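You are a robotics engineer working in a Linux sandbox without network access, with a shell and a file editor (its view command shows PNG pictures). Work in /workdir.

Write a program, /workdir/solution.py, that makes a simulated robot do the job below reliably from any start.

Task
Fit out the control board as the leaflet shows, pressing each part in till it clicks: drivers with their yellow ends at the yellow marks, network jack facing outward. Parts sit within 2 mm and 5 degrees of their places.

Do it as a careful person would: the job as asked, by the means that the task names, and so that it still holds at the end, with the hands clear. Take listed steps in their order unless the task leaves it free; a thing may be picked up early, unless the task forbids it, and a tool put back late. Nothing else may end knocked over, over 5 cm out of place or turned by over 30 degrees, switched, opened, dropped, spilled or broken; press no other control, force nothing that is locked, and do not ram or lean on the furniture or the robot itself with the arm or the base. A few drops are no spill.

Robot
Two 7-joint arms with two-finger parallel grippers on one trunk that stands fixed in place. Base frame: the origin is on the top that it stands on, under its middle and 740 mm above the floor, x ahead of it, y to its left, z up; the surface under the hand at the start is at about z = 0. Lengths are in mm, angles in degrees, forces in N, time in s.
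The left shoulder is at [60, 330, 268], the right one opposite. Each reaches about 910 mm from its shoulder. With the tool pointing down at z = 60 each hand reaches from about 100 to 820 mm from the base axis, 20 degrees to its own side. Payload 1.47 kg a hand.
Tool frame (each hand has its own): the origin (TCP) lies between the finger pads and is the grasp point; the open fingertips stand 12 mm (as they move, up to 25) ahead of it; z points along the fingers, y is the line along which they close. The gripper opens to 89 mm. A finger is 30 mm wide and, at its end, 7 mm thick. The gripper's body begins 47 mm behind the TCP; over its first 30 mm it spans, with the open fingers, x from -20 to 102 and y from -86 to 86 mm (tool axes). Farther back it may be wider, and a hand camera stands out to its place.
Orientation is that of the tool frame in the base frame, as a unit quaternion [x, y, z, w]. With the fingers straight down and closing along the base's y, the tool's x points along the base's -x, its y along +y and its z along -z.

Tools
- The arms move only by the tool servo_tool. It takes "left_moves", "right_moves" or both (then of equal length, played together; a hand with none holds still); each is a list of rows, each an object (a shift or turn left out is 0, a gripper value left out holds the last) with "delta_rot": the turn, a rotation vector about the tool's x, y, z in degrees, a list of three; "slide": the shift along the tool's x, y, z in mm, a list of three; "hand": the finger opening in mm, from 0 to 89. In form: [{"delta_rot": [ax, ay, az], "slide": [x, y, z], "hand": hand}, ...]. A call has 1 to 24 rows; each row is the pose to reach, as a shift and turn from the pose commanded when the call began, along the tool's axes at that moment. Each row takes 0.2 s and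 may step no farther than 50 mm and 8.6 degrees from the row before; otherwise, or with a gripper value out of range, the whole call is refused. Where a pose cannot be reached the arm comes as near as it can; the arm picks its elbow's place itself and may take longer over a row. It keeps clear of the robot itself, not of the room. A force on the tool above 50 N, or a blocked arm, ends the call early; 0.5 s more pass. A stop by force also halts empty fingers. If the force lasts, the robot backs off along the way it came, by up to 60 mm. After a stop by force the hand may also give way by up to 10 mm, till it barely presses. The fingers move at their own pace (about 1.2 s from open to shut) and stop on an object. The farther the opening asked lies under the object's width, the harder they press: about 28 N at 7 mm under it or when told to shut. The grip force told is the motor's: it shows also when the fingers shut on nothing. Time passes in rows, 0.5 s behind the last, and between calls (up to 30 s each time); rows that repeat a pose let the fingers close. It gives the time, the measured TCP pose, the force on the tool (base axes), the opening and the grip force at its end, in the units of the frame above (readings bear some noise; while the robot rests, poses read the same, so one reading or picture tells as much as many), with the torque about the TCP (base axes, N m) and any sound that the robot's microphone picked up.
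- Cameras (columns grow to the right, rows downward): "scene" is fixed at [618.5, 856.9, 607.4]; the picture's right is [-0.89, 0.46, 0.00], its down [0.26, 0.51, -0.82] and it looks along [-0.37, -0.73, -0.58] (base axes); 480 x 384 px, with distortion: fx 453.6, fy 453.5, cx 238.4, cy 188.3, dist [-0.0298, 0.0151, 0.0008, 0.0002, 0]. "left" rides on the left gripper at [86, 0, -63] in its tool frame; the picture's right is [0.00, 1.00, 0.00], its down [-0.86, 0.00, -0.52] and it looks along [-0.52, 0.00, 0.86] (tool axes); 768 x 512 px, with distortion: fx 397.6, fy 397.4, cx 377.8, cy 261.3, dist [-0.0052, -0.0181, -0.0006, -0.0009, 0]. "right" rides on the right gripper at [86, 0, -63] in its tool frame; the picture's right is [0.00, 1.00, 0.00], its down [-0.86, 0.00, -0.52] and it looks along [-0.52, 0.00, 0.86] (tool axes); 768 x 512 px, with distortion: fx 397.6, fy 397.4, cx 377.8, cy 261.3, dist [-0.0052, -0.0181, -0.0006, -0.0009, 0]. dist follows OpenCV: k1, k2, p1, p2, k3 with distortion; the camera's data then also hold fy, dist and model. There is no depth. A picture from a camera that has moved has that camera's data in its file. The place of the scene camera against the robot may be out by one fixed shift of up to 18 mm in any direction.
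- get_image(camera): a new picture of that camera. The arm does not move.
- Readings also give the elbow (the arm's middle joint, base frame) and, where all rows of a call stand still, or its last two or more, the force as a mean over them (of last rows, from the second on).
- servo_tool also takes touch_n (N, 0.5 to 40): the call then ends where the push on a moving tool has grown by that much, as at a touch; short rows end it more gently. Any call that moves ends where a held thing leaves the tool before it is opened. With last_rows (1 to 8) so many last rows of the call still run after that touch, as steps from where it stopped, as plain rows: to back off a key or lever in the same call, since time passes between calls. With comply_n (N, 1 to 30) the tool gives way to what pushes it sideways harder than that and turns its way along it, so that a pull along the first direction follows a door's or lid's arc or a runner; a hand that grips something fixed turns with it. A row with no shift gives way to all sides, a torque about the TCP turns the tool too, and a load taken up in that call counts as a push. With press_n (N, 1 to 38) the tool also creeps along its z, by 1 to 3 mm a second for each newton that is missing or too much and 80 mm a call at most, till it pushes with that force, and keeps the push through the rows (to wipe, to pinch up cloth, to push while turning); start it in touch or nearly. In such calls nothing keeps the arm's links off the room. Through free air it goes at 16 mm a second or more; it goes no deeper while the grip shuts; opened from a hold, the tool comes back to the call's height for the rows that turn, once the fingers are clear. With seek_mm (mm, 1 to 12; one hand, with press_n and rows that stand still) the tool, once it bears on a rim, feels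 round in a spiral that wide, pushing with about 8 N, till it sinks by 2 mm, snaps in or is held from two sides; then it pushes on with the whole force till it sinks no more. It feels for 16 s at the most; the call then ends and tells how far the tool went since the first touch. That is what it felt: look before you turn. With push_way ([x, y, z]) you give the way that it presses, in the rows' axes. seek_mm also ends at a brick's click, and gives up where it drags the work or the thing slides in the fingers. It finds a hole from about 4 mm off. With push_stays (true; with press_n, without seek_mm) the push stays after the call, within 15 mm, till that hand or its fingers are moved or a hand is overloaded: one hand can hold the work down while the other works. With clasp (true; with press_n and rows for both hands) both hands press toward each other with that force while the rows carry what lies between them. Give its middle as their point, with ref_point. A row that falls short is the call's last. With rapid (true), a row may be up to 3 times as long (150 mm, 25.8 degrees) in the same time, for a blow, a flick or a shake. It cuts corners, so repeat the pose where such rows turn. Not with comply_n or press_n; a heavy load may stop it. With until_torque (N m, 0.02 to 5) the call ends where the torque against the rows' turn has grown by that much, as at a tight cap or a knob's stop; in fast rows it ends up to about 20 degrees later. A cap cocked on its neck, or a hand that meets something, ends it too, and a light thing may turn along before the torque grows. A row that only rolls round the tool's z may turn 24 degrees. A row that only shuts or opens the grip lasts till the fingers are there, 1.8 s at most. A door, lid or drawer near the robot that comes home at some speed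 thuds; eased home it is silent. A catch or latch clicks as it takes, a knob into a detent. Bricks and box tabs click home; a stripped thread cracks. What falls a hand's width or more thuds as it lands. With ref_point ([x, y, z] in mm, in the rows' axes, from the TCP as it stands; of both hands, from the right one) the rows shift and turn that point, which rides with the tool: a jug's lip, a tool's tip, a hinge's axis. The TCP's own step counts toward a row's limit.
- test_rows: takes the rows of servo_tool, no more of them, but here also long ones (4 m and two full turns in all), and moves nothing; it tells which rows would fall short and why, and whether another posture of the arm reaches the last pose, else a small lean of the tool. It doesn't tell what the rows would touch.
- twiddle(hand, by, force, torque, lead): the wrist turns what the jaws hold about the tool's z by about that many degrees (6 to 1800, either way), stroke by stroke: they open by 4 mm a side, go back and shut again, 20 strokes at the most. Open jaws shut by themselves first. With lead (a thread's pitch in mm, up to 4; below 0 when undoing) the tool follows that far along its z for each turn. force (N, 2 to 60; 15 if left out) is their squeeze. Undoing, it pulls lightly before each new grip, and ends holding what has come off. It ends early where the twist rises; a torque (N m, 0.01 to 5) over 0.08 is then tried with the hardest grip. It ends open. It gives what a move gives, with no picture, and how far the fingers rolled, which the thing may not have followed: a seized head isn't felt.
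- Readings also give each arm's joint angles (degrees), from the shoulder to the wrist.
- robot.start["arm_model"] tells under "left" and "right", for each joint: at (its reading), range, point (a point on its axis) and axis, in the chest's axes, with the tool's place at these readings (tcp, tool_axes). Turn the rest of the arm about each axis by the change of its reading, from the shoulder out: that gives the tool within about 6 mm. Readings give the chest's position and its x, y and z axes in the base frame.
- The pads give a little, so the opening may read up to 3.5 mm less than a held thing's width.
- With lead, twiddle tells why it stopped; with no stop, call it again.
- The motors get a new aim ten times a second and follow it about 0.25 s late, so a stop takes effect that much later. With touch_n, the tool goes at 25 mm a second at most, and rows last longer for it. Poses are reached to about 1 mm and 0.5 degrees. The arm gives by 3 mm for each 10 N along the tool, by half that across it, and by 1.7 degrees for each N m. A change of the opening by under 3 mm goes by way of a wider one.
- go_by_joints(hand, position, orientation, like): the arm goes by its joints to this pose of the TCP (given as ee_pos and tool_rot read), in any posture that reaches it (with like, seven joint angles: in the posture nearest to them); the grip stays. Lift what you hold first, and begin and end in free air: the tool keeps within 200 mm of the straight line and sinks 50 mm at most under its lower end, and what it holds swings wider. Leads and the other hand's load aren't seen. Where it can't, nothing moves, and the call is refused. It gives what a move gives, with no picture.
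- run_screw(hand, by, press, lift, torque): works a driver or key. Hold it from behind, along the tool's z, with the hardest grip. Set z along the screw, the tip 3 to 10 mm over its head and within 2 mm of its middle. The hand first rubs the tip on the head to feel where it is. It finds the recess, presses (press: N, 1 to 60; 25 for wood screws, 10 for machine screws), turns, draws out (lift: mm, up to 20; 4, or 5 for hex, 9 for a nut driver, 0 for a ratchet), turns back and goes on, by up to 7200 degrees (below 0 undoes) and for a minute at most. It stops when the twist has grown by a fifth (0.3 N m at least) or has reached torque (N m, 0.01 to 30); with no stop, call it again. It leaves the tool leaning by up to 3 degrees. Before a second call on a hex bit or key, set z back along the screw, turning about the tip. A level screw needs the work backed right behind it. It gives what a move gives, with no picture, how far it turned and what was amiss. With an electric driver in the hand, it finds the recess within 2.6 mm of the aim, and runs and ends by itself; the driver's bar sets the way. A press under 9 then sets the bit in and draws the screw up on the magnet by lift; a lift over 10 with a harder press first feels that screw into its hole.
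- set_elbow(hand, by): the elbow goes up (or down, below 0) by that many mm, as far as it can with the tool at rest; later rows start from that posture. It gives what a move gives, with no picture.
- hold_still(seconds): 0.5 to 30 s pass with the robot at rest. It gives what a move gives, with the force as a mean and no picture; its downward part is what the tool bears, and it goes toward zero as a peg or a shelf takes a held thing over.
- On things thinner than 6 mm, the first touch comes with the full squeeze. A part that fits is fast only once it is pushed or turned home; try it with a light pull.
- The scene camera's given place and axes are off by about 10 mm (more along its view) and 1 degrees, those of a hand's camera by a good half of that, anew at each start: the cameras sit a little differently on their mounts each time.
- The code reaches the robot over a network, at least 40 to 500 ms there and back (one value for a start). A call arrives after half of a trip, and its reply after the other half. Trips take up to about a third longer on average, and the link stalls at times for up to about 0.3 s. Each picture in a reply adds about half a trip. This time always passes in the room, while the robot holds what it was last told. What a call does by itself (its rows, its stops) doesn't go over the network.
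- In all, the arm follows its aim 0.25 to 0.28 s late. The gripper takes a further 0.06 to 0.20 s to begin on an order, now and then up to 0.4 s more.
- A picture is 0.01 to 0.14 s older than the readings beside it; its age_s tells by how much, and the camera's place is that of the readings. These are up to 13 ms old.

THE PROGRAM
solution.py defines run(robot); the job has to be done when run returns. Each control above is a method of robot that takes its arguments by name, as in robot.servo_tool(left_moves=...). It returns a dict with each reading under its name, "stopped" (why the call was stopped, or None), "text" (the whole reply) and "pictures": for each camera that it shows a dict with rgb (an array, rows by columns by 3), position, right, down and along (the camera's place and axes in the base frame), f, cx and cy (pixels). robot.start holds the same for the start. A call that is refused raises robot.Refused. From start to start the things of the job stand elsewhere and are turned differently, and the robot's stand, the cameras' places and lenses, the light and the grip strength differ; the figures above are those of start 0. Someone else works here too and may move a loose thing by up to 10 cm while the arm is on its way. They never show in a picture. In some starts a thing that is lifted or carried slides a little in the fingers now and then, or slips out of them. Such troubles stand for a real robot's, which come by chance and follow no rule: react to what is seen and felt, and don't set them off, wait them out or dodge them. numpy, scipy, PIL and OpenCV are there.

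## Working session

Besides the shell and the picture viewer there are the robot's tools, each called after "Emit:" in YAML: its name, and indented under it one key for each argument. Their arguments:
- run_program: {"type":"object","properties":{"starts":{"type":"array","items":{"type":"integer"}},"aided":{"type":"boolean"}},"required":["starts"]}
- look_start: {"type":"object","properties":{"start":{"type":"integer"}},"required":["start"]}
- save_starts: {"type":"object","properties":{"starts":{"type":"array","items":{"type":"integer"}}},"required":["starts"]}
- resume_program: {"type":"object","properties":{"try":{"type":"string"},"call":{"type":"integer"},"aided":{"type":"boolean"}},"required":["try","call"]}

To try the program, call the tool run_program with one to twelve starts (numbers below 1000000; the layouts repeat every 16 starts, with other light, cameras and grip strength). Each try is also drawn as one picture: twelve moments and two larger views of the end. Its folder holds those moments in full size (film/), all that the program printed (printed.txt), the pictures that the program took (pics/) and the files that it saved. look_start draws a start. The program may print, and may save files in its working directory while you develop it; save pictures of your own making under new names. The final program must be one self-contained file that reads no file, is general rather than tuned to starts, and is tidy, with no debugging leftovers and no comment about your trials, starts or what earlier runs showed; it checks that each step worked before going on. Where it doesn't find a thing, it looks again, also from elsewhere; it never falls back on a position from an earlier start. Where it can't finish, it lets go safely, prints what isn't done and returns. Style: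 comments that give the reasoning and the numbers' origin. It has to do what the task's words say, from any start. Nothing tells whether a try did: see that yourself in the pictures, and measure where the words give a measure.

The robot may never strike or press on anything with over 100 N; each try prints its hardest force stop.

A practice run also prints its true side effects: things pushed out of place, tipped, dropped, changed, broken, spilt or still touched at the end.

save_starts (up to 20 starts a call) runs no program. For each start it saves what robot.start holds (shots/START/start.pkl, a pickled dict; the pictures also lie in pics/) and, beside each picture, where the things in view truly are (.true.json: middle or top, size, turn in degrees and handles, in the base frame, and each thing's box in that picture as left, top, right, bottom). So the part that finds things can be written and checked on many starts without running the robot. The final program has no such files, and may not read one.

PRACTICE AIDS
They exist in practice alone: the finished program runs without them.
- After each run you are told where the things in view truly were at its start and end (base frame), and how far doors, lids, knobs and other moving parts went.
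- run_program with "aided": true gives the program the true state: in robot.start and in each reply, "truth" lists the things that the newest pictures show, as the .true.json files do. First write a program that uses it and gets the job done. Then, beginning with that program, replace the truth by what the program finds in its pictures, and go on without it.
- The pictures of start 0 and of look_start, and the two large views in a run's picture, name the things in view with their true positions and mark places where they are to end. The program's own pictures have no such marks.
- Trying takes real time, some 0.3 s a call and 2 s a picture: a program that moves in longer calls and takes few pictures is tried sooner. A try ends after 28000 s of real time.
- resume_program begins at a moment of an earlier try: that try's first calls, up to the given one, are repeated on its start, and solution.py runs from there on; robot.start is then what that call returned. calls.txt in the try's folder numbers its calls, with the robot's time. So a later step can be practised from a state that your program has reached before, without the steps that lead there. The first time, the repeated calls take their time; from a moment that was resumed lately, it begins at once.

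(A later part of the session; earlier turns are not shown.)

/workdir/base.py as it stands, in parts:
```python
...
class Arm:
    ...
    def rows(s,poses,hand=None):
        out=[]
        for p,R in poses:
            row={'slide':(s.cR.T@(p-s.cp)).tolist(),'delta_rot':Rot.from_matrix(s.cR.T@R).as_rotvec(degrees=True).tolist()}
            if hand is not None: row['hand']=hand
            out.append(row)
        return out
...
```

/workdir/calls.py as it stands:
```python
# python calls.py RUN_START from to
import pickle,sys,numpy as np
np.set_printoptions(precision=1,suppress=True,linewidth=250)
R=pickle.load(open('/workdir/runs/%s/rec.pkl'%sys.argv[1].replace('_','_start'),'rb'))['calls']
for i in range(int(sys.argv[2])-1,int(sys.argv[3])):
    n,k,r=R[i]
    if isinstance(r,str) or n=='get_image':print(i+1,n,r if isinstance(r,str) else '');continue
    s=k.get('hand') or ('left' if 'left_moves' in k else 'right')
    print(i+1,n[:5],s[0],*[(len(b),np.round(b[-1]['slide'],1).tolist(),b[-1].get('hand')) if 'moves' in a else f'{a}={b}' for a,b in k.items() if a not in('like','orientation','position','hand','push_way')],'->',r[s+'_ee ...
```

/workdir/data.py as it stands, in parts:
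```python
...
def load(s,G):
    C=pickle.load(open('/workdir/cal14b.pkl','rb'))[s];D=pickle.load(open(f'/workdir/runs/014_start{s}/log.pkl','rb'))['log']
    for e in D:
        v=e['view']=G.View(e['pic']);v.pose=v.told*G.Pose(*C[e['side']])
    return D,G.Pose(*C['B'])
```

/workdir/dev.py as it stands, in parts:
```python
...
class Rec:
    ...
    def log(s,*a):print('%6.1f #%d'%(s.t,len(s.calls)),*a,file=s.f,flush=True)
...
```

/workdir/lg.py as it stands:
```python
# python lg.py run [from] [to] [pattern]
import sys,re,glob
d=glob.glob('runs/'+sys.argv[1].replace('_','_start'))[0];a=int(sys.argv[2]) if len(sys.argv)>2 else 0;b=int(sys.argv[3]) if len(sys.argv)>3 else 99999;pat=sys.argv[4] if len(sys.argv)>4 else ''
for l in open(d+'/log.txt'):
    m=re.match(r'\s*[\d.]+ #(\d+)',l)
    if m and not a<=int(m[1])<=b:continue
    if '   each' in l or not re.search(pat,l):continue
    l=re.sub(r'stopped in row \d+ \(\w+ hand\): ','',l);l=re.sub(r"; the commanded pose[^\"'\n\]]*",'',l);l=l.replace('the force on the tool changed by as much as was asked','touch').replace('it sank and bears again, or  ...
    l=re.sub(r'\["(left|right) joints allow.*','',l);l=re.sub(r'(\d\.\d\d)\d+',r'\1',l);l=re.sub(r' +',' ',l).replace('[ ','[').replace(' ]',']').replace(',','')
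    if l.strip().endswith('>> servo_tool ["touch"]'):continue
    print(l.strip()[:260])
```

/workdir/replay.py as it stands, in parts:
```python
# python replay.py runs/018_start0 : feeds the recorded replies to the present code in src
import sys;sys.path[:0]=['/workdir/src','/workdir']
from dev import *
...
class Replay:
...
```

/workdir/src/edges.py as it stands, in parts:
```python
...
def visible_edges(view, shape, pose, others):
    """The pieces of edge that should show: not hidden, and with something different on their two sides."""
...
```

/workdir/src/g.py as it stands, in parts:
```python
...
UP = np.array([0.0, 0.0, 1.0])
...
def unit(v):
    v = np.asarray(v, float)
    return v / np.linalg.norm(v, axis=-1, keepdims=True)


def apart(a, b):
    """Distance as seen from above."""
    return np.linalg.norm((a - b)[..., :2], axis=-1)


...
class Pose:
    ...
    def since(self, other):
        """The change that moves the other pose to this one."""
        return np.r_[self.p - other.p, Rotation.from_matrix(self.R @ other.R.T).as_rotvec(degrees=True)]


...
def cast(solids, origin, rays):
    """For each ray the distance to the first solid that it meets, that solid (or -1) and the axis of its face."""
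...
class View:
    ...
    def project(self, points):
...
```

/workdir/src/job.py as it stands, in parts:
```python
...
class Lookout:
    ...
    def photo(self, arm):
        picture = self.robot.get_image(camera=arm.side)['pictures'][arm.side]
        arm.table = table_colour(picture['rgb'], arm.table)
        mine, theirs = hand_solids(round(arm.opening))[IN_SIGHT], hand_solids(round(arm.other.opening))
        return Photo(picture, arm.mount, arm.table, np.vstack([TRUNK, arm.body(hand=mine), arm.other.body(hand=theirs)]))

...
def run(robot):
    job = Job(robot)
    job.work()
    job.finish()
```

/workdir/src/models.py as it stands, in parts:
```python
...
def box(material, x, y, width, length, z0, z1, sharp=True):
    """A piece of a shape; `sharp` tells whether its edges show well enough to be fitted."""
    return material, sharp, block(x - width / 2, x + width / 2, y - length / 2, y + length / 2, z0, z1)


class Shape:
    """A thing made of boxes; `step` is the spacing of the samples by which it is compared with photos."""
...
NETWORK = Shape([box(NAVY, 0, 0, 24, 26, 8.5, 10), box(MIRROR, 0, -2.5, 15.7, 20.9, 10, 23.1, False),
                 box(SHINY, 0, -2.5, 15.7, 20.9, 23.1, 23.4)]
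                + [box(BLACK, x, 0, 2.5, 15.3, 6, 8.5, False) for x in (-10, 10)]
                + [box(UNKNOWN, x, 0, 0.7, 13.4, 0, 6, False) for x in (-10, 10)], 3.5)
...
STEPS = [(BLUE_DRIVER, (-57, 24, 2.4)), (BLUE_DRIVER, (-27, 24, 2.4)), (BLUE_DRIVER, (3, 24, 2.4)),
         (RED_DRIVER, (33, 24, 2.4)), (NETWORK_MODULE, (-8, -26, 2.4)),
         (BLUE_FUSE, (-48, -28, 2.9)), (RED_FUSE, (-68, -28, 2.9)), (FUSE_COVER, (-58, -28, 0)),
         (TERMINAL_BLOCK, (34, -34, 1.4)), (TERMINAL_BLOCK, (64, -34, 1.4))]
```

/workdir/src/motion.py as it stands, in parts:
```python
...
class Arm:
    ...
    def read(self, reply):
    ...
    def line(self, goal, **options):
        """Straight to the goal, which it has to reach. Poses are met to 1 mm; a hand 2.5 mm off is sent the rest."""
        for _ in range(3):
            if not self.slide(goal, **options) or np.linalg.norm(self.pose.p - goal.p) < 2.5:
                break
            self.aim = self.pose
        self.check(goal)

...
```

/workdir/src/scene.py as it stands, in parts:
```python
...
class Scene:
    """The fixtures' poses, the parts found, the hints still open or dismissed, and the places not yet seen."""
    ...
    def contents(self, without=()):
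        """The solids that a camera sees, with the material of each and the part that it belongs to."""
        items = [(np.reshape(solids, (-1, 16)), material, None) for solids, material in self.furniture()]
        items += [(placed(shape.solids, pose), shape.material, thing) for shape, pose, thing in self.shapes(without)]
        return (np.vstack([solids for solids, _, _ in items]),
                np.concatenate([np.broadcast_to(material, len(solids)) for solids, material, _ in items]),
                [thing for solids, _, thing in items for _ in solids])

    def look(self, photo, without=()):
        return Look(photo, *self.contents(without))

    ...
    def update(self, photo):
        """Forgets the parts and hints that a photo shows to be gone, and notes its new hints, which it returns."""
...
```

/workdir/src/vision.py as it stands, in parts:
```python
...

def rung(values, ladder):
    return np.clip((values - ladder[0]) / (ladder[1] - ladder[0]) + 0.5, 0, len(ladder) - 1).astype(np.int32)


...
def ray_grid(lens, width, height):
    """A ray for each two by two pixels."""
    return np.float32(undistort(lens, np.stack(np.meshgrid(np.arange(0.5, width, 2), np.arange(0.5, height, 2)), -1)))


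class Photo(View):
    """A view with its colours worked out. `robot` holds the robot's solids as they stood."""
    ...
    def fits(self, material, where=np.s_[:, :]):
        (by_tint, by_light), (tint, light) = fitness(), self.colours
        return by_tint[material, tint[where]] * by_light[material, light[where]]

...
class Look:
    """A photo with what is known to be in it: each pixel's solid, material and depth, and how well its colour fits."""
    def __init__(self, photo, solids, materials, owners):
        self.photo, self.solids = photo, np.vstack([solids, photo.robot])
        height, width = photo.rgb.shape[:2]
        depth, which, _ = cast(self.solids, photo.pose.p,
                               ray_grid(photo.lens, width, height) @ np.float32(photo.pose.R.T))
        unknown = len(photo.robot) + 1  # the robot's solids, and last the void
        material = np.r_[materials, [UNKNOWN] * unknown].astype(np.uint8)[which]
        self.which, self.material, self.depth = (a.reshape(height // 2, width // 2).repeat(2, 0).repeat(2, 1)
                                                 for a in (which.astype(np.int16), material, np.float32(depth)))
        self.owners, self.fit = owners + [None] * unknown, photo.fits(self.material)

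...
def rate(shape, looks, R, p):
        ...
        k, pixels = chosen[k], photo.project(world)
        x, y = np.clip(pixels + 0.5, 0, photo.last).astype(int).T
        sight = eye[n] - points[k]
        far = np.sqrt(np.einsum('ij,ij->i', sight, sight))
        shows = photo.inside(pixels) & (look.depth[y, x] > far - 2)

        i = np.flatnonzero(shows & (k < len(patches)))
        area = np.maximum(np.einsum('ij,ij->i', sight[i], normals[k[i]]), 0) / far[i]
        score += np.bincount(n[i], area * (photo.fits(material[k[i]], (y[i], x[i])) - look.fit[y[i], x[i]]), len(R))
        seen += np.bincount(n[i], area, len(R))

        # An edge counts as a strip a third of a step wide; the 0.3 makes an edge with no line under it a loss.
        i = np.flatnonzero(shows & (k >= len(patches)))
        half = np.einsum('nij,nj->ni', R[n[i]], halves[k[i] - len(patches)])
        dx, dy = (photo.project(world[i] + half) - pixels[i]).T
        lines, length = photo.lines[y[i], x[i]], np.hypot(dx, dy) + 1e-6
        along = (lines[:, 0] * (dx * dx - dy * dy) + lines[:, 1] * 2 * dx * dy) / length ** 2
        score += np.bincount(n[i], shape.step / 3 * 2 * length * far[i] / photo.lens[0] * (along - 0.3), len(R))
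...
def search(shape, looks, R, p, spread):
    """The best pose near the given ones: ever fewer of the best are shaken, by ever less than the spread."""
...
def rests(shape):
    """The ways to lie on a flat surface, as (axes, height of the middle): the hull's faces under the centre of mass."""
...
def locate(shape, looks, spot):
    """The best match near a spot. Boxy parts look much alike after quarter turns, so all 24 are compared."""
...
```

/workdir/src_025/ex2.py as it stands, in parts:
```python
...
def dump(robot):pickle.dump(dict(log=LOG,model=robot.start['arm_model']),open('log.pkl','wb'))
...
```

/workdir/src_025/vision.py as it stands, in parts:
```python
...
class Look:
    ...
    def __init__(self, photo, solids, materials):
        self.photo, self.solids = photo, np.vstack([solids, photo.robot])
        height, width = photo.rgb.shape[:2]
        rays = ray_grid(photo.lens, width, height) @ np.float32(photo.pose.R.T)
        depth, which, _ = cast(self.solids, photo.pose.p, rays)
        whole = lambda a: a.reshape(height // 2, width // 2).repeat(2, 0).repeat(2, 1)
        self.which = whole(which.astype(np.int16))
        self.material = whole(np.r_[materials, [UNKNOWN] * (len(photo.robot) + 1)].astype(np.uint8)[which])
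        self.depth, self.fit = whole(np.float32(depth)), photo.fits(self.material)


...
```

View /workdir/runs/026_start35/film.png

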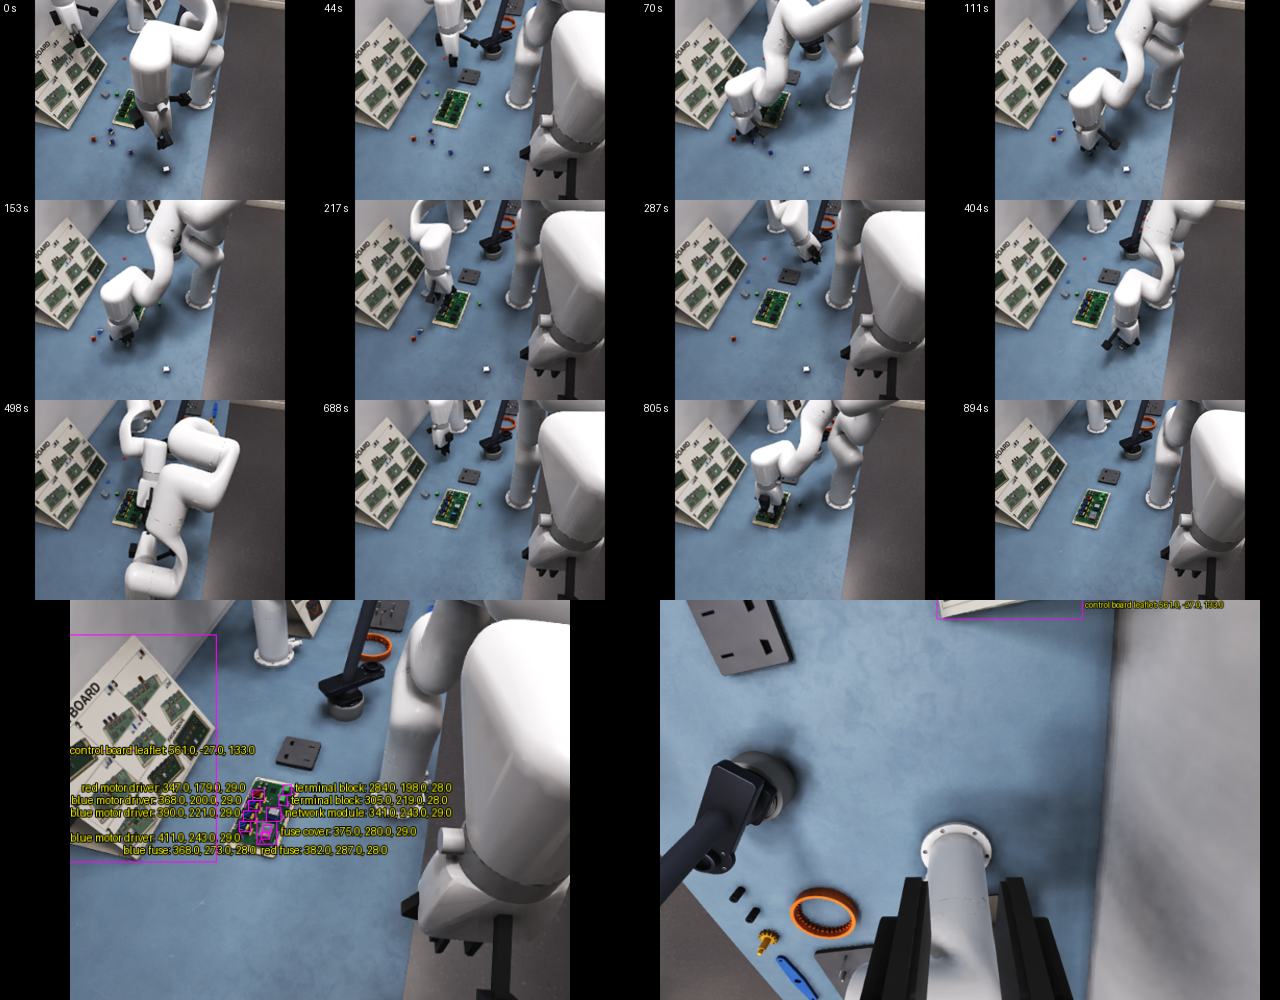

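```bash
cd /workdir && python lg.py 026_35 195 295 | cut -c1-230; python calls.py 026_35 226 234 | cut -c1-200; python calls.py 026_35 262 269 | cut -c1-200
```

```text
354.6 #197 identify [363.45 548.08 9.14] network module [365.4 546.7 -0.] [71.5 0. 0.] score 1225 area 1286 support 0.74
354.6 #197 plan network module (2.0 'l c0.8 w15.7 a200 b12.3 lev0.0 sp5 tilt0 tcp[0. 7. 36.1] q[-36. 4. 0. 150. 0. 26. -55.] ' 'l c1.2 w15.7 a200 b12.3 lev0.0 sp5 tilt0 tcp[0. 7. 36.1] q[18. -11. 0. 163. 0. 28. 153.] ')
361.3 #199 confirm network module [0.26 0.32 -0.8 -0.14 0.07 -0.27] off 0.65 score 526 area 562 support 0.74
366.9 #202 closed left 16.1 15.7 [0.4 0. -0.24] [-0.5 -0.2 0.5]
373.0 #205 >> go_by_joints ['stopped (left hand): the held thing left the tool']
373.0 #205 TROUBLE the left hand did not arrive: stopped (left hand): the held thing left the tool
373.0 #205 ===== network module (-8 -26 2.4)
377.1 #209 nothing at [393.58 378.12 9.]
382.4 #213 identify [328.97 457.39 8.88] network module [316.3 455.9 15.7] [-72.2 -0. -110.7] score 413 area 771 support 0.39
382.4 #213 identify [333.01 459.93 14.9] network module [317.3 452.2 14.4] [16.7 -72.8 -180.] score 433 area 898 support 0.28
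390.2 #217 identify [328.23 457.17 8.78] network module [316.6 454.7 15.7] [-74.1 0. -110.7] score 457 area 783 support 0.41
390.2 #217 plan network module (4.9 'l c0.9 w24.0 a47 b8.0 lev4.0 sp5 tilt0 tcp[0. -19.3 -6.2] q[-26. -10. 0. 166. 0. 24. -10.] ' 'r c1.4 w20.9 a160 b9.8 lev0.0 sp5 tilt0 tcp[-6. -2.5 38.5] q[64. 45. 0. 80. 0. 55. 19.] ')
402.1 #219 confirm network module [0.29 0.53 -0.03 2.87 -0.95 -1.2] off 0.59 score 222 area 317 support 0.65
408.4 #222 closed left 23.8 24.0 [0.15 0. 0.42] [0. 0.6 -0.3]
416.4 #226 refit [-0.16 -0.28 -0.27 0.12 0.17 -0.14] 280 398 0.54
420.3 #229 refit [-0.07 0. -0.12 0.11 -0.56 -0.08] 316 906 0.4
426.3 #232 closed right 24.7 20.9 [0.28 -0. 0.39] [0.1 -0.9 -0.5]
429.0 #234 TROUBLE the fingers missed the network module
429.0 #234 ===== network module (-8 -26 2.4)
434.2 #237 refused [316.7 40.8 150.7] [120. -0.4 180.] [83. -46. -1. 35. -24. -61. 338.]
434.2 #238 refused [380.7 239.9 104.4] [-5.7 36.3 169.3] [41. -23. -1. 18. -12. -30. 169.]
445.4 #243 refit [0.15 0.25 0.12 0.04 -0.2 -0.01] 113 395 0.12
448.9 #244 >> servo_tool ["touch's line as far along as the tool got"]
456.1 #250 identify [309.41 49.07 8.73] network module [316.2 41.5 15.8] [30.8 -0. -110.6] score 343 area 844 support 0.43
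456.1 #250 plan network module (4.9 'r c0.9 w24.0 a47 b8.0 lev4.0 sp5 tilt0 tcp[0. -19.3 -6.2] q[56. 16. 0. 133. 0. 31. -65.] ' 'l c1.4 w20.9 a160 b9.8 lev0.0 sp5 tilt0 tcp[-6. -2.5 38.5] q[16. -13. 0. 164. 0. 29. 61.] ')
475.0 #254 confirm network module [0.26 -0.15 -0.01 -0.08 2.15 -1.18] off 0.46 score 222 area 327 support 0.64
481.1 #257 closed right 24.3 24.0 [-0.04 -0. 0.19] [-1.1 -0.8 -0.1]
487.4 #261 refit [-0.01 0.15 0.02 -0.05 0.16 0.07] 193 423 0.43
491.6 #264 refit [0.43 -0.01 -0.63 0.06 0.2 -0.03] 357 997 0.35
498.3 #267 closed left 24.4 20.9 [-0.47 -0. 0.04] [0.4 2.4 0.3]
500.8 #269 TROUBLE the fingers missed the network module
500.8 #269 ===== network module (-8 -26 2.4)
507.6 #273 refit [0.03 0.14 0.11 -0.01 0. 0.04] 158 424 0.41
511.1 #274 >> servo_tool ["touch's line as far along as the tool got"]
518.6 #280 identify [308.96 50.45 8.48] network module [307.1 41.2 13.] [149.7 0. 90.2] score 434 area 934 support 0.73
518.6 #280 plan network module (4.8 'l c1.1 w24.0 a42 b7.2 lev4.6 sp5 tilt0 tcp[0. 24. -1.6] q[50. 6. 0. 148. 0. 27. 109.] ' 'r c1.3 w15.7 a152 b9.0 lev0.0 sp5 tilt0 tcp[0. 7. 39.4] q[63. 43. 0. 83. 0. 54. -72.] ')
535.3 #284 confirm network module [-0.75 -0.51 -0.82 -1.34 0.84 0.15] off 0.51 score 226 area 462 support 0.88
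541.3 #287 closed left 23.7 24.0 [0.24 0. 0.12] [0.4 0. 1.5]
545.6 #291 refused [511.6 345. 76.1] [-117.3 -60.9 -178.8] [-74. 51. 3. -52. 37. 53. -262.]
553.8 #294 refit [-0.18 -0.31 -0.09 0.2 0.27 -0.14] 444 560 0.62
226 get_image 
227 go_by r -> [323.8, 347.0, 189.0] F [0.4, 0.9, 0.3] 19.8 [ 71  33  -1  90 -29  26 126] 
228 get_image 
229 get_image 
230 servo r (2, [-0.0, 0.5, 31.1], 28.9) -> [335.3, 360.1, 163.8] F [-0.6, 1.1, -1.2] 29.3 [ 71  38  -2  87 -29  23 126] 
231 servo r (4, [-0.0, -0.0, 24.0], None) touch_n=8 -> [345.2, 370.6, 144.0] F [-0.7, 0.8, 0.1] 29.3 [ 70  42  -2  83 -29  22 125] 
232 servo r (2, [0.0, 0.0, 0.0], 12.899999999999999) -> [345.0, 370.4, 144.0] F [0.1, -0.9, -0.5] 24.7 [ 70  42  -2  83 -28  23 125] 
233 servo r (2, [0.0, 0.0, 0.0], 28.9) -> [345.0, 370.4, 144.0] F [-0.5, 0.5, 0.2] 28.4 [ 70  42  -2  83 -28  23 125] 
234 servo r (2, [-0.0, -0.0, -55.0], None) -> [323.8, 345.9, 189.1] F [0.7, -0.4, -0.5] 28.4 [ 71  33  -2  91 -29  24 126] 
262 go_by l -> [397.2, 467.8, 137.0] F [0.6, 0.5, -0.8] 33.8 [-37  45   0  87  22 121 102] 
263 get_image 
264 get_image 
265 servo l (2, [-0.0, -1.0, 30.8], 28.9) -> [380.6, 442.8, 130.2] F [0.5, -0.1, 0.5] 28.9 [-36  40  -1  96  23 116 101] 
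266 servo l (4, [0.0, 0.0, 24.0], None) touch_n=8 -> [368.9, 423.0, 123.6] F [0.0, 0.7, 0.3] 28.9 [-34  38   0 102  23 113 100] 
267 servo l (2, [0.0, 0.0, 0.0], 12.899999999999999) -> [369.1, 423.5, 123.2] F [0.4, 2.4, 0.3] 24.4 [-34  38  -1 102  23 112 100] 
268 servo l (2, [0.0, 0.0, 0.0], 28.9) -> [369.0, 423.3, 124.3] F [0.3, 0.3, -0.9] 29.1 [-34  37  -1 102  23 113 100] 
269 servo l (2, [0.0, -0.0, -55.0], None) -> [398.1, 469.5, 138.3] F [-0.1, 0.5, -1.4] 28.9 [-36  44  -1  87  22 121 102] 
```

```bash
cd /workdir && python lg.py 026_37 372 404 | cut -c1-230; python calls.py 026_37 380 387 | cut -c1-200; python lg.py 025_31 80 98 | cut -c1-230; python calls.py 025_31 84 90 | cut -c1-200
```

```text
630.4 #372 >> servo_tool ['the right tool went since the first touch: [0.8 0.2 -1.6]' 'heard: snap' 'sank']
630.4 #372 pressed [0.45 0.16 -0.89 -1.12 1.14 0.2] [1. 0.6 0.5] True
633.2 #375 confirm terminal block [0.84 -0.44 0.1 -1.15 -0.38 -0.91] off 0.73 score 95 area 274 support 0.93
633.2 #375 ===== terminal block (64 -34 1.4)
639.3 #379 identify [273.52 -0.16 10.98] terminal block [276.6 -0.1 -0.1] [154. -0. 0.] score 513 area 616 support 0.85
639.3 #379 plan terminal block (2.0 'r c0.7 w12.8 a168 b10.3 lev0.1 sp5 tilt0 tcp[-0. -0. 36.1] q[57. 8. 0. 145. -0. 27. -97.] ' 'r c1.3 w12.8 a168 b10.3 lev0.1 sp5 tilt0 tcp[-0. -0. 36.1] q[71. 18. 0. 126. 0. 36. -154.] ')
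647.3 #381 confirm terminal block [0.11 0.1 0.52 -0.59 -0.85 0.31] off 0.22 score 265 area 282 support 0.87
654.2 #385 closed right 4.4 12.8 [0.15 -0. 0.16] [0.4 -0.1 -0.3]
657.0 #387 TROUBLE the fingers missed the terminal block
657.0 #387 ===== terminal block (64 -34 1.4)
662.0 #391 nothing at [276.58 -0.04 11.]
667.4 #395 identify [212.16 -7.13 11.1] terminal block [212.6 -4.8 -0.] [153. 0. 0.] score 568 area 620 support 0.88
667.4 #395 plan terminal block (2.0 'r c0.7 w12.8 a168 b10.3 lev0.1 sp5 tilt0 tcp[-0. -0. 36.1] q[65. 3. 0. 152. 0. 26. -88.] ' 'r c1.3 w12.8 a168 b10.3 lev0.1 sp5 tilt0 tcp[-0. -0. 36.1] q[71. 18. 0. 126. 0. 36. -154.] ')
671.6 #397 confirm terminal block [-0.29 -0.15 0.35 -0.47 -0.36 0.01] off 0.24 score 268 area 283 support 0.83
681.4 #403 closed right 12.7 12.8 [-0.05 0. -0.04] [0.9 0.7 -0.7]
380 go_by r -> [276.6, -0.1, 90.7] F [-0.4, -0.2, 0.7] 23.1 [ 56  -1   0 143   0  38 -98] 
381 get_image 
382 servo r (2, [-0.0, 0.0, 31.0], 22.8) -> [276.1, 0.0, 59.4] F [1.6, -0.1, 0.0] 23.1 [ 56   4   1 144   0  32 -97] 
383 servo r (4, [0.0, -0.0, 24.0], None) touch_n=8 -> [277.1, -0.9, 36.6] F [0.5, -0.4, 0.3] 23.1 [ 56   8   1 145   0  28 -97] 
384 servo r (2, [0.5, 0.4, 0.4], None) touch_n=8 -> [276.2, -0.5, 35.8] F [-0.9, -0.2, -0.8] 23.1 [ 56   8   1 145   0  27 -97] 
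385 servo r (2, [0.0, 0.0, 0.0], 4.800000000000001) -> [276.2, -0.5, 35.8] F [0.4, -0.1, -0.3] 4.4 [ 56   8   1 145   0  27 -97] 
386 servo r (2, [0.0, 0.0, 0.0], 22.8) -> [276.2, -0.5, 35.7] F [0.3, -0.5, -1.3] 22.6 [ 56   8   1 145   0  27 -97] 
387 servo r (2, [0.0, 0.0, -55.0], None) -> [276.2, -1.6, 90.1] F [0.2, 0.1, 0.5] 22.6 [ 55  -1   1 144   0  37 -98] 
149.8 #81 identify [633.74 328.02 8.88] blue driver [628.8 331.2 -0.1] [-103.7 0. -0.] score 700 area 596 support 0.82
149.8 #81 plan blue driver (3.6 'l c1.1 w14.0 a131 b10.2 lev0.0 sp5 tilt0 tcp[0. -8.7 35.9] q[-0. 32. 0. 107. -0. 41. 166.] ' 'l c2.4 w14.0 a131 b10.2 lev0.0 sp3 tilt0 tcp[0. -8.7 35.9] q[22. -6. 0. 158. 0. 28. 157.] ')
156.2 #83 confirm blue driver [0.19 0.68 -0.01 0.76 0.3 0.1] off 0.59 score 334 area 236 support 0.95
163.9 #88 closed left 6.8 14.0 [-0.46 0. 0.41] [0.1 -0.8 -0.4]
166.7 #90 TROUBLE the fingers missed the blue driver
166.7 #90 ===== blue driver (3 24 2.4)
167.8 #92 nothing at [628.75 331.23 9.]
173.5 #96 identify [677.99 289.18 8.94] blue driver [674.5 292.6 0.1] [-107.5 0. -0.] score 786 area 597 support 0.80
173.5 #96 plan blue driver (3.2 'l c0.8 w14.0 a131 b10.2 lev0.0 sp5 tilt0 tcp[0. -8.7 35.9] q[3. 40. 0. 93. -0. 47. 166.] ' 'l c2.4 w14.0 a131 b10.2 lev0.0 sp3 tilt0 tcp[0. -8.7 35.9] q[22. -6. 0. 158. 0. 28. 157.] ')
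179.9 #98 confirm blue driver [-0.43 0.04 0.15 -0.08 -0.43 0.68] off 0.36 score 358 area 232 support 0.88
84 servo l (2, [-0.0, 0.0, 31.0], 24.0) -> [620.2, 333.7, 61.3] F [0.9, -0.1, 0.1] 24.5 [  2  29  -3 106   2  44 164] 
85 servo l (2, [-0.1, -0.2, 1.0], 24.0) -> [620.5, 332.9, 59.4] F [0.3, -0.2, -0.5] 24.5 [  2  29  -3 106   2  44 164] 
86 servo l (4, [0.0, 0.0, 24.0], None) touch_n=8 -> [619.1, 332.8, 34.3] F [-0.7, -0.4, 0.6] 24.5 [  2  32  -3 107   2  41 165] 
87 servo l (2, [-0.7, 0.5, -1.0], None) touch_n=8 -> [620.8, 333.4, 35.4] F [-0.6, -0.8, 0.6] 24.5 [  2  32  -3 106   2  41 164] 
88 servo l (2, [0.0, 0.0, 0.0], 6.0) -> [620.8, 333.4, 35.3] F [0.1, -0.8, -0.4] 6.8 [  2  32  -3 106   2  41 164] 
89 servo l (2, [0.0, 0.0, 0.0], 24.0) -> [620.8, 333.4, 35.3] F [-0.4, 0.3, -0.2] 24.4 [  2  32  -3 106   2  41 164] 
90 servo l (2, [0.0, -0.0, -55.0], None) -> [620.1, 333.8, 90.1] F [-1.1, -0.3, 0.5] 24.4 [  3  26  -4 106   2  48 164] 
```

```bash
cd /workdir && cat > grab.py <<'E'
# replays a try and pickles the arguments of each Scene.identify call: python grab.py RUN_START
import sys;sys.path[:0]=['/workdir/src','/workdir']
from replay import *
import job,copy
out=[];old=job.Scene.identify
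def ident(self,photos,spot,kinds):
    solids,mat,_=self.contents()
    out.append(dict(n=R.n,photos=[dict(rgb=p.rgb,lens=p.lens,pose=p.pose,table=p.table,robot=p.robot,last=p.last) for p in photos],spot=spot,kinds=[k.name for k in kinds],solids=solids,mat=mat))
    return old(self,photos,spot,kinds)
job.Scene.identify=ident;job.log.sink=lambda *a:None
R=Replay('runs/'+sys.argv[1].replace('_','_start'))
try:job.run(R)
except End as e:print(e)
pickle.dump(out,open(f'v/id_{sys.argv[1]}.pkl','wb'));print(sys.argv[1],[o['n'] for o in out])
E
cat > idv.py <<'E'
import sys;sys.path[:0]=['/workdir/src','/workdir']
from dev import *
from job import *
KINDS={k.name:k for k,_ in STEPS}
def looks_of(o):
    L=[]
    for d in o['photos']:
        p=Photo.__new__(Photo);p.__dict__.update(d);L.append(Look(p,o['solids'],o['mat'],[None]*len(o['mat'])))
    return L
def crop(look,spot,shape=None,pose=None,r=50,z=3):
    ph=look.photo;c=ph.project(spot).round().astype(int);M=np.float32([[z,0,-(c[0]-r)*z+(z-1)/2],[0,z,-(c[1]-r)*z+(z-1)/2]])
    im=cv2.warpAffine(ph.rgb[...,::-1].copy(),M,(2*r*z,2*r*z),flags=cv2.INTER_CUBIC)
    if shape:
        k=visible_edges(ph,shape,pose,look.solids);m,h=shape.edges
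        for a,b in zip(ph.project(pose(m[k]-.6*h[k])),ph.project(pose(m[k]+.6*h[k]))):cv2.line(im,(M@[*a,1]).astype(int),(M@[*b,1]).astype(int),(0,255,255),1)
    return im
E
python grab.py 026_35 && python - <<'E'
from idv import *
O=pickle.load(open('v/id_026_35.pkl','rb'));rows=[]
for o in O:
    if o['n'] in(217,250,280):
        L=looks_of(o);m=locate(NETWORK,L,o['spot']);print(o['n'],m)
        s=m.pose(NETWORK.middle);rows.append(np.hstack([crop(l,s) for l in L]+[crop(l,s,NETWORK,m.pose) for l in L]))
cv2.imwrite('v/a.png',np.vstack(rows))
print([(np.round(R[2],2),round(h,1)) for R,h in rests(NETWORK)])
E
```

```text
026_35 [32, 32, 66, 81, 126, 126, 197, 213, 213, 217, 250, 280, 319, 363, 381, 426, 426, 473]
217 [316.6 454.7  15.7] [ -74.1    0.  -110.7] score 457 area 783 support 0.41
250 [316.2  41.5  15.8] [  30.8   -0.  -110.6] score 343 area 844 support 0.43
280 [307.1  41.2  13. ] [149.7   0.   90.2] score 434 area 934 support 0.73
[(array([ 0.96,  0.  , -0.3 ]), 11.0), (array([0., 1., 0.]), 13.0), (array([ 0.,  1., -0.]), 13.0), (array([0. , 0.8, 0.6]), 12.4), (array([0., 0., 1.]), 11.7), (array([-0.,  0., -1.]), 11.7), (array([-0. , -0.8,  0.6]), 12.4), (array([-0.  , -0.94, -0.35]), 11.6), (array([-0.96,  0.  , -0.3 ]), 11.0)]
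```

View /workdir/v/a.png

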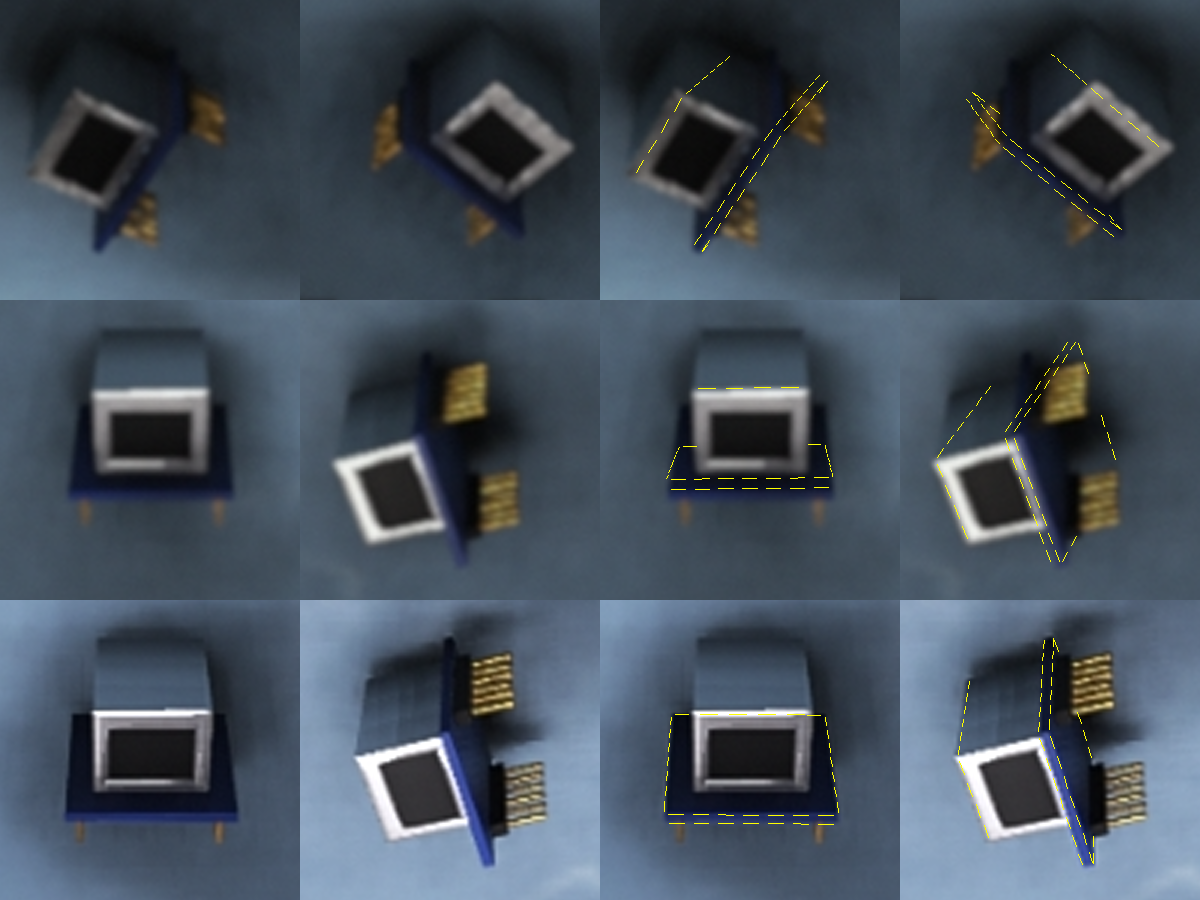

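```bash
cd /workdir && python - <<'E'
import glob,re,numpy as np,collections
rows=collections.defaultdict(list)
for f in sorted(glob.glob('runs/02[056]_start*/log.txt')):
    for l in open(f):
        m=re.search(r'#(\d+) identify \[.*?\] ([a-z ]+?) \[(.*?)\] \[(.*?)\] score (-?\d+) area (\d+) support ([\d.]+)',l)
        if m:
            a=[float(x) for x in m[4].split()];sc,ar,su=int(m[5]),int(m[6]),float(m[7])
            up=abs(a[1])<5 and abs(a[2])<5
            rows[m[2],up].append((su,sc/max(ar,1),f.split('/')[1].replace('start',''),int(m[1]),a))
for k,v in sorted(rows.items()):
    ok=[r for r in v if r[0]>=.4 and r[1]>=.4]
    print(k,len(v),'accepted',len(ok),'support pct',np.percentile([r[0] for r in ok],[0,10,50]).round(2) if ok else '','ratio',np.percentile([r[1] for r in ok],[0,10,50]).round(2) if ok else '')
    print('     low:',[(r[2],r[3],r[0],round(r[1],2),[round(x) for x in r[4][1:]]) for r in ok if r[0]<.62])
E
(for s in 026_33 026_34 026_36 026_37 026_40; do python grab.py $s; done > o1.txt 2>&1 & for s in 026_42 026_43 026_45 026_46 025_23; do python grab.py $s; done > o2.txt 2>&1; wait; cat o1.txt o2.txt | cut -c1-100)
```

```text
('blue driver', False) 6 accepted 6 support pct [0.54 0.54 0.69] ratio [0.96 0.96 0.98]
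     low: [('020_3', 69, 0.54, 0.99, [-46, 7]), ('026_35', 81, 0.54, 0.96, [0, 126])]
('blue driver', True) 83 accepted 83 support pct [0.52 0.62 0.8 ] ratio [0.99 1.08 1.2 ]
     low: [('020_1', 31, 0.57, 1.01, [0, 0]), ('020_5', 58, 0.61, 1.01, [0, 0]), ('020_5', 82, 0.52, 1.28, [0, 0]), ('020_5', 106, 0.55, 1.13, [0, 0]), ('026_35', 32, 0.56, 1.15, [0, 0]), ('026_35', 32, 0.6, 1.17, [0, 0]), ('026_35', 66, 0.6, 1.17, [0, 0]), ('026_46', 87, 0.59, 1.22, [0, 0])]
('blue fuse', False) 33 accepted 26 support pct [0.42 0.73 0.86] ratio [0.43 0.56 0.89]
     low: [('025_21', 209, 0.42, 0.6, [51, -1])]
('blue fuse', True) 24 accepted 24 support pct [0.59 0.62 0.74] ratio [0.58 0.6  0.76]
     low: [('020_5', 178, 0.6, 0.89, [0, 0]), ('020_5', 205, 0.59, 0.9, [0, 0])]
('fuse cover', False) 11 accepted 11 support pct [0.57 0.63 0.68] ratio [0.52 0.74 0.82]
     low: [('025_16', 255, 0.57, 0.86, [0, 180])]
('fuse cover', True) 12 accepted 12 support pct [0.56 0.64 0.73] ratio [0.72 0.72 0.8 ]
     low: [('026_46', 300, 0.56, 0.8, [0, 0])]
('network module', False) 6 accepted 3 support pct [0.41 0.41 0.43] ratio [0.41 0.42 0.46]
     low: [('026_35', 217, 0.41, 0.58, [0, -111]), ('026_35', 250, 0.43, 0.41, [0, -111])]
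('network module', True) 27 accepted 27 support pct [0.6  0.64 0.78] ratio [0.93 0.95 1.  ]
     low: [('020_5', 35, 0.6, 0.93, [0, 0]), ('025_16', 65, 0.6, 0.95, [0, 0]), ('025_20', 102, 0.6, 0.99, [0, 0])]
('red driver', True) 27 accepted 27 support pct [0.59 0.64 0.81] ratio [1.04 1.08 1.22]
     low: [('020_5', 125, 0.59, 1.04, [0, 0]), ('025_20', 136, 0.6, 1.09, [0, 0])]
('red fuse', False) 40 accepted 40 support pct [0.7  0.77 0.86] ratio [0.74 0.92 1.14]
     low: []
('red fuse', True) 9 accepted 9 support pct [0.58 0.6  0.64] ratio [0.98 0.99 1.04]
     low: [('020_5', 31, 0.58, 1.1, [-1, 0]), ('020_7', 37, 0.6, 0.98, [0, 0]), ('025_28', 33, 0.61, 1.04, [0, 0]), ('026_37', 32, 0.6, 1.1, [0, 0])]
('terminal block', False) 6 accepted 6 support pct [0.58 0.64 0.74] ratio [0.85 0.86 0.9 ]
     low: [('025_20', 414, 0.58, 0.96, [90, -2])]
('terminal block', True) 46 accepted 46 support pct [0.59 0.72 0.82] ratio [0.68 0.73 0.91]
     low: [('026_34', 318, 0.59, 0.74, [0, 0])]
026_33 [31, 55, 82, 82, 115, 119, 147, 147, 193, 292, 334]
026_34 [36, 57, 87, 109, 113, 141, 169, 244, 298, 318, 338]
026_36 [35, 58, 79, 83, 111, 116, 164, 174, 246, 292, 316, 347]
026_37 [32, 36, 36, 40, 79, 110, 137, 165, 214, 250, 303, 379, 395]
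026_40 [34, 62, 62, 88, 115, 119, 142, 166, 252, 296]
026_42 [33, 38, 58, 88, 92, 120, 162, 237, 261, 306, 361, 387, 405, 434]
026_43 [31, 31, 36, 61, 84, 156, 211, 235, 286, 286, 336]
026_45 [33, 56, 56, 60, 83, 142, 185, 204, 251, 273, 302]
026_46 [32, 60, 87, 116, 120, 146, 172, 249, 300, 322, 351]
025_23 [31, 35, 56, 60, 79, 102, 148, 148, 196, 264, 295, 326, 340]
```

```bash
cd /workdir && cat > t5.py <<'E'
from idv import *
import glob
faces={'front':((0,-13,0),(1,0,0),(0,-1,0)),'back':((0,7.95,0),(-1,0,0),(0,1,0)),'side':((7.85,0,0),(0,1,0),(1,0,0))}
T={k:[] for k in faces};D=[]
for f in sorted(glob.glob('v/id_0*.pkl')):
    for o in pickle.load(open(f,'rb')):
        if 'network module' not in o['kinds']:continue
        L=looks_of(o);ms={k:locate(KINDS[k].shape,L,o['spot']) for k in o['kinds']};k=max(ms,key=lambda k:ms[k].score*(1+ms[k].support));m=ms[k]
        if k!='network module':continue
        D.append((f,o['n'],m.pose,m.support))
        if m.support<.6:continue
        for l in L:
            for n,(c,u,nm) in faces.items():
                if unit(l.photo.pose.p-m.pose(NETWORK.middle))@m.pose.R@nm>.35:
                    a,z=np.meshgrid(np.arange(-15,15,1/6),np.arange(27,-1,-1/6));P=np.array(c)+a[...,None]*u+z[...,None]*UP
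                    px=l.photo.project(m.pose(P.reshape(-1,3))).reshape(*a.shape,2).astype(np.float32)
                    im=cv2.remap(l.photo.rgb[...,::-1].copy(),px,None,cv2.INTER_CUBIC)
                    for t in range(-15,15,5):im[-4:,(t+15)*6]=255
                    for t in range(0,27,5):im[(27-t)*6,:4]=255
                    T[n].append(im)
pickle.dump(D,open('v/net.pkl','wb'));print({k:len(v) for k,v in T.items()})
cv2.imwrite('v/a.png',np.vstack([np.hstack((v[:3]+v[-3:]+[v[0]*0]*6)[:6]) for v in T.values()]))
E
python t5.py
```

```text
{'front': 6, 'back': 8, 'side': 6}
```

View /workdir/v/a.png

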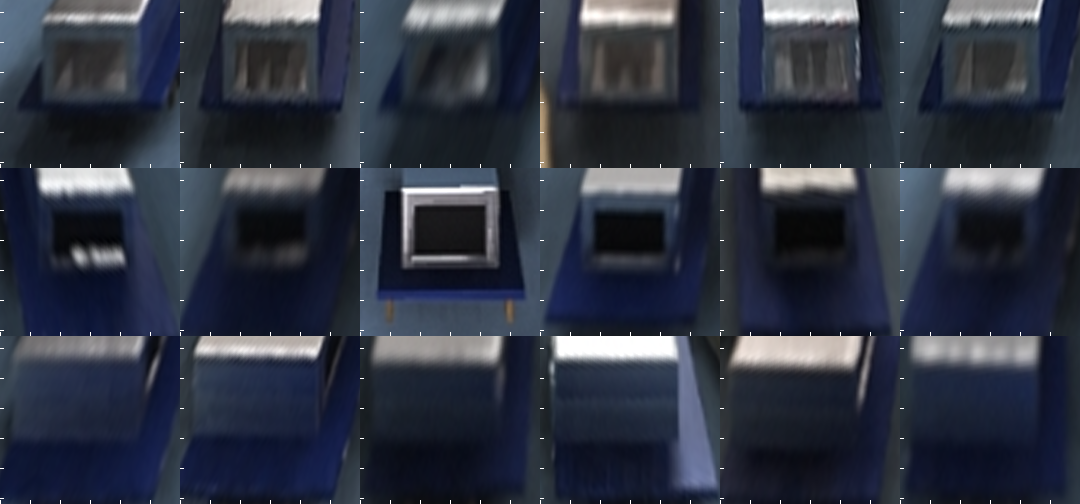

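```bash
cd /workdir && cp -r src src_026 && python - <<'E'
s=open('src/vision.py').read()
s=s.replace('''        depth, which, _ = cast(self.solids, photo.pose.p,
                               ray_grid(photo.lens, width, height) @ np.float32(photo.pose.R.T))
        unknown = len(photo.robot) + 1  # the robot's solids, and last the void
        material = np.r_[materials, [UNKNOWN] * unknown].astype(np.uint8)[which]
''','''        rays = ray_grid(photo.lens, width, height) @ np.float32(photo.pose.R.T)
        depth, which, face = cast(self.solids, photo.pose.p, rays)
        unknown = len(photo.robot) + 1  # the robot's solids, and last the void
        material = np.r_[materials, [UNKNOWN] * unknown][which]
        material = as_seen(material, np.abs(self.solids[which, 5 + 3 * face])).astype(np.uint8)
''')
s=s.replace('''def rung(values''','''def as_seen(material, upward):
    """Polished metal mirrors the bench, but the ceiling where its normal points up."""
    return np.where((material == MIRROR) & (upward > 0.6), SHINY, material)


def rung(values''')
s=s.replace('''        score += np.bincount(n[i], area * (photo.fits(material[k[i]], (y[i], x[i])) - look.fit[y[i], x[i]]), len(R))
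''','''        fit = photo.fits(as_seen(material[k[i]], (R[:, 2] @ unit(normals).T)[n[i], k[i]]), (y[i], x[i]))
        score += np.bincount(n[i], area * (fit - look.fit[y[i], x[i]]), len(R))
''')
open('src/vision.py','w').write(s)
E
cat > t4.py <<'E'
from idv import *
def net(sharp,pins,mouth):
    return Shape([box(NAVY, 0, 0, 24, 26, 8.5, 10), box(MIRROR, 0, -2.5, 15.7, 20.9, 10, 23.1, sharp),box(MIRROR, 0, -2.5, 15.7, 20.9, 23.1, 23.4),box(BLACK,0,7.9,12,0.2,12,20.8)]
                +([box(mouth,0,-12.9,12,0.2,11.7,21.5,False)] if mouth is not None else [])
                + [box(BLACK, x, 0, 2.5, 15.3, 6, 8.5, False) for x in (-10, 10)]
                + [box(pins, x, 0, 0.7, 13.4, 0, 6, False) for x in (-10, 10)], 3.5)
V={'old':NETWORK,'a':net(False,UNKNOWN,None),'sharp':net(True,UNKNOWN,None),'sharp+mouth':net(True,UNKNOWN,UNKNOWN),'s+m+pins':net(True,YELLOW,UNKNOWN),'m+pins':net(False,YELLOW,UNKNOWN)}
D=pickle.load(open('v/net.pkl','rb'));part=int(sys.argv[1])
for f in sorted({d[0] for d in D})[part::2]:
    for o in pickle.load(open(f,'rb')):
        if 'network module' in o['kinds'] and any(d[0]==f and d[1]==o['n'] and apart(d[2](NETWORK.middle),o['spot'])<15 for d in D):
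            L=looks_of(o);old=[d[2] for d in D if d[0]==f and d[1]==o['n']][0];s=f[5:11]+' %3d'%o['n']
            for n,sh in V.items():
                m=locate(sh,L,o['spot']);e=m.pose.since(old)
                s+=' | %.2f %.2f %s'%(m.support,m.score/m.area,'%.1f/%.1f'%(np.linalg.norm(e[:3]),np.linalg.norm(e[3:])) if old.R[2,2]>.9 else 'up%s'%m.pose.R[2].round(1).tolist())
            print(s.replace('0.0,','0,').replace(', ',','))
E
(python t4.py 0 > o1.txt 2>&1 & python t4.py 1 > o2.txt 2>&1; wait; cat o1.txt o2.txt)
```

```text
025_23 196 | 0.83 1.00 0.0/0.0 | 0.80 1.00 0.0/0.1 | 0.81 1.04 0.0/0.1 | 0.80 1.04 0.0/0.1 | 0.80 1.00 0.0/0.1 | 0.82 0.97 0.0/0.1
026_34 141 | 0.75 0.97 0.0/0.0 | 0.72 0.97 0.1/0.6 | 0.64 1.00 0.3/0.1 | 0.65 1.00 0.3/0.2 | 0.65 0.99 0.3/0.1 | 0.69 0.96 0.1/0.6
026_36  79 | 0.89 1.01 0.0/0.0 | 0.87 1.02 0.0/0.1 | 0.83 1.05 0.1/0.1 | 0.83 1.05 0.1/0.1 | 0.83 1.04 0.1/0.1 | 0.88 1.01 0.0/0.1
026_40 142 | 0.78 0.93 0.0/0.0 | 0.77 0.93 0.0/0.0 | 0.71 0.95 0.1/0.2 | 0.72 0.95 0.1/0.2 | 0.71 0.93 0.1/0.2 | 0.76 0.91 0.0/0.0
026_43  31 | 0.89 0.98 0.0/0.0 | 0.89 0.97 0.0/0.1 | 0.86 1.01 0.1/0.2 | 0.88 1.01 0.1/0.2 | 0.86 0.98 0.1/0.2 | 0.89 0.94 0.0/0.2
026_46 146 | 0.64 1.00 0.0/0.0 | 0.63 1.00 0.0/0.3 | 0.64 1.02 0.0/0.4 | 0.65 1.02 0.0/0.4 | 0.64 1.01 0.0/0.4 | 0.64 0.99 0.0/0.3
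026_33 147 | 0.90 1.00 0.1/0.1 | 0.86 1.00 0.1/0.1 | 0.84 1.04 0.0/0.1 | 0.85 1.04 0.1/0.1 | 0.85 1.02 0.1/0.1 | 0.87 0.98 0.1/0.1
026_35 197 | 0.74 0.95 0.0/0.0 | 0.68 0.98 0.0/0.2 | 0.65 0.99 0.0/0.2 | 0.65 0.99 0.0/0.2 | 0.64 0.98 0.0/0.2 | 0.68 0.96 0.0/0.2
026_35 213 | 0.35 0.49 up[0,-0.9,-0.4] | 0.61 0.60 up[0,1.0,-0.0] | 0.63 0.65 up[0,1.0,-0.0] | 0.62 0.64 up[0,1.0,-0.0] | 0.65 0.66 up[0,1.0,-0.0] | 0.60 0.62 up[0,1.0,-0.0]
026_35 213 | 0.46 0.53 up[0,-0.9,-0.4] | 0.59 0.60 up[0,1.0,-0.0] | 0.63 0.65 up[0,1.0,-0.0] | 0.64 0.64 up[0,1.0,-0.0] | 0.63 0.66 up[0,1.0,-0.0] | 0.61 0.62 up[0,1.0,-0.0]
026_35 217 | 0.44 0.51 up[0,-0.9,-0.4] | 0.50 0.58 up[-0,1.0,-0.0] | 0.52 0.64 up[0,1.0,-0.0] | 0.52 0.64 up[-0,1.0,-0.0] | 0.53 0.66 up[-0,1.0,-0.0] | 0.49 0.58 up[-0,1.0,-0.0]
026_35 250 | 0.73 0.45 up[0,1.0,-0.0] | 0.73 0.65 up[-0,1.0,-0.0] | 0.68 0.69 up[-0,1.0,-0.0] | 0.68 0.69 up[-0,1.0,-0.0] | 0.68 0.71 up[-0,1.0,-0.0] | 0.72 0.68 up[-0,1.0,-0.0]
026_35 280 | 0.73 0.50 up[-0,1.0,-0.0] | 0.76 0.71 up[-0,1.0,-0.0] | 0.79 0.75 up[-0,1.0,-0.0] | 0.79 0.75 up[-0,1.0,-0.0] | 0.80 0.74 up[-0,1.0,-0.0] | 0.76 0.71 up[-0,1.0,-0.0]
026_37  36 | 0.78 0.99 0.0/0.1 | 0.71 1.01 0.1/0.4 | 0.71 1.02 0.1/0.3 | 0.71 1.02 0.0/0.5 | 0.75 1.00 0.1/0.6 | 0.71 1.00 0.1/0.4
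026_42  92 | 0.77 1.07 0.0/0.0 | 0.75 1.07 0.0/0.0 | 0.77 1.11 0.0/0.1 | 0.74 1.11 0.0/0.1 | 0.75 1.08 0.0/0.1 | 0.75 1.05 0.0/0.0
026_45  83 | 0.73 1.00 0.0/0.0 | 0.73 1.00 0.0/0.1 | 0.75 1.03 0.1/0.3 | 0.75 1.04 0.0/0.3 | 0.75 1.02 0.0/0.3 | 0.73 0.98 0.0/0.0
```

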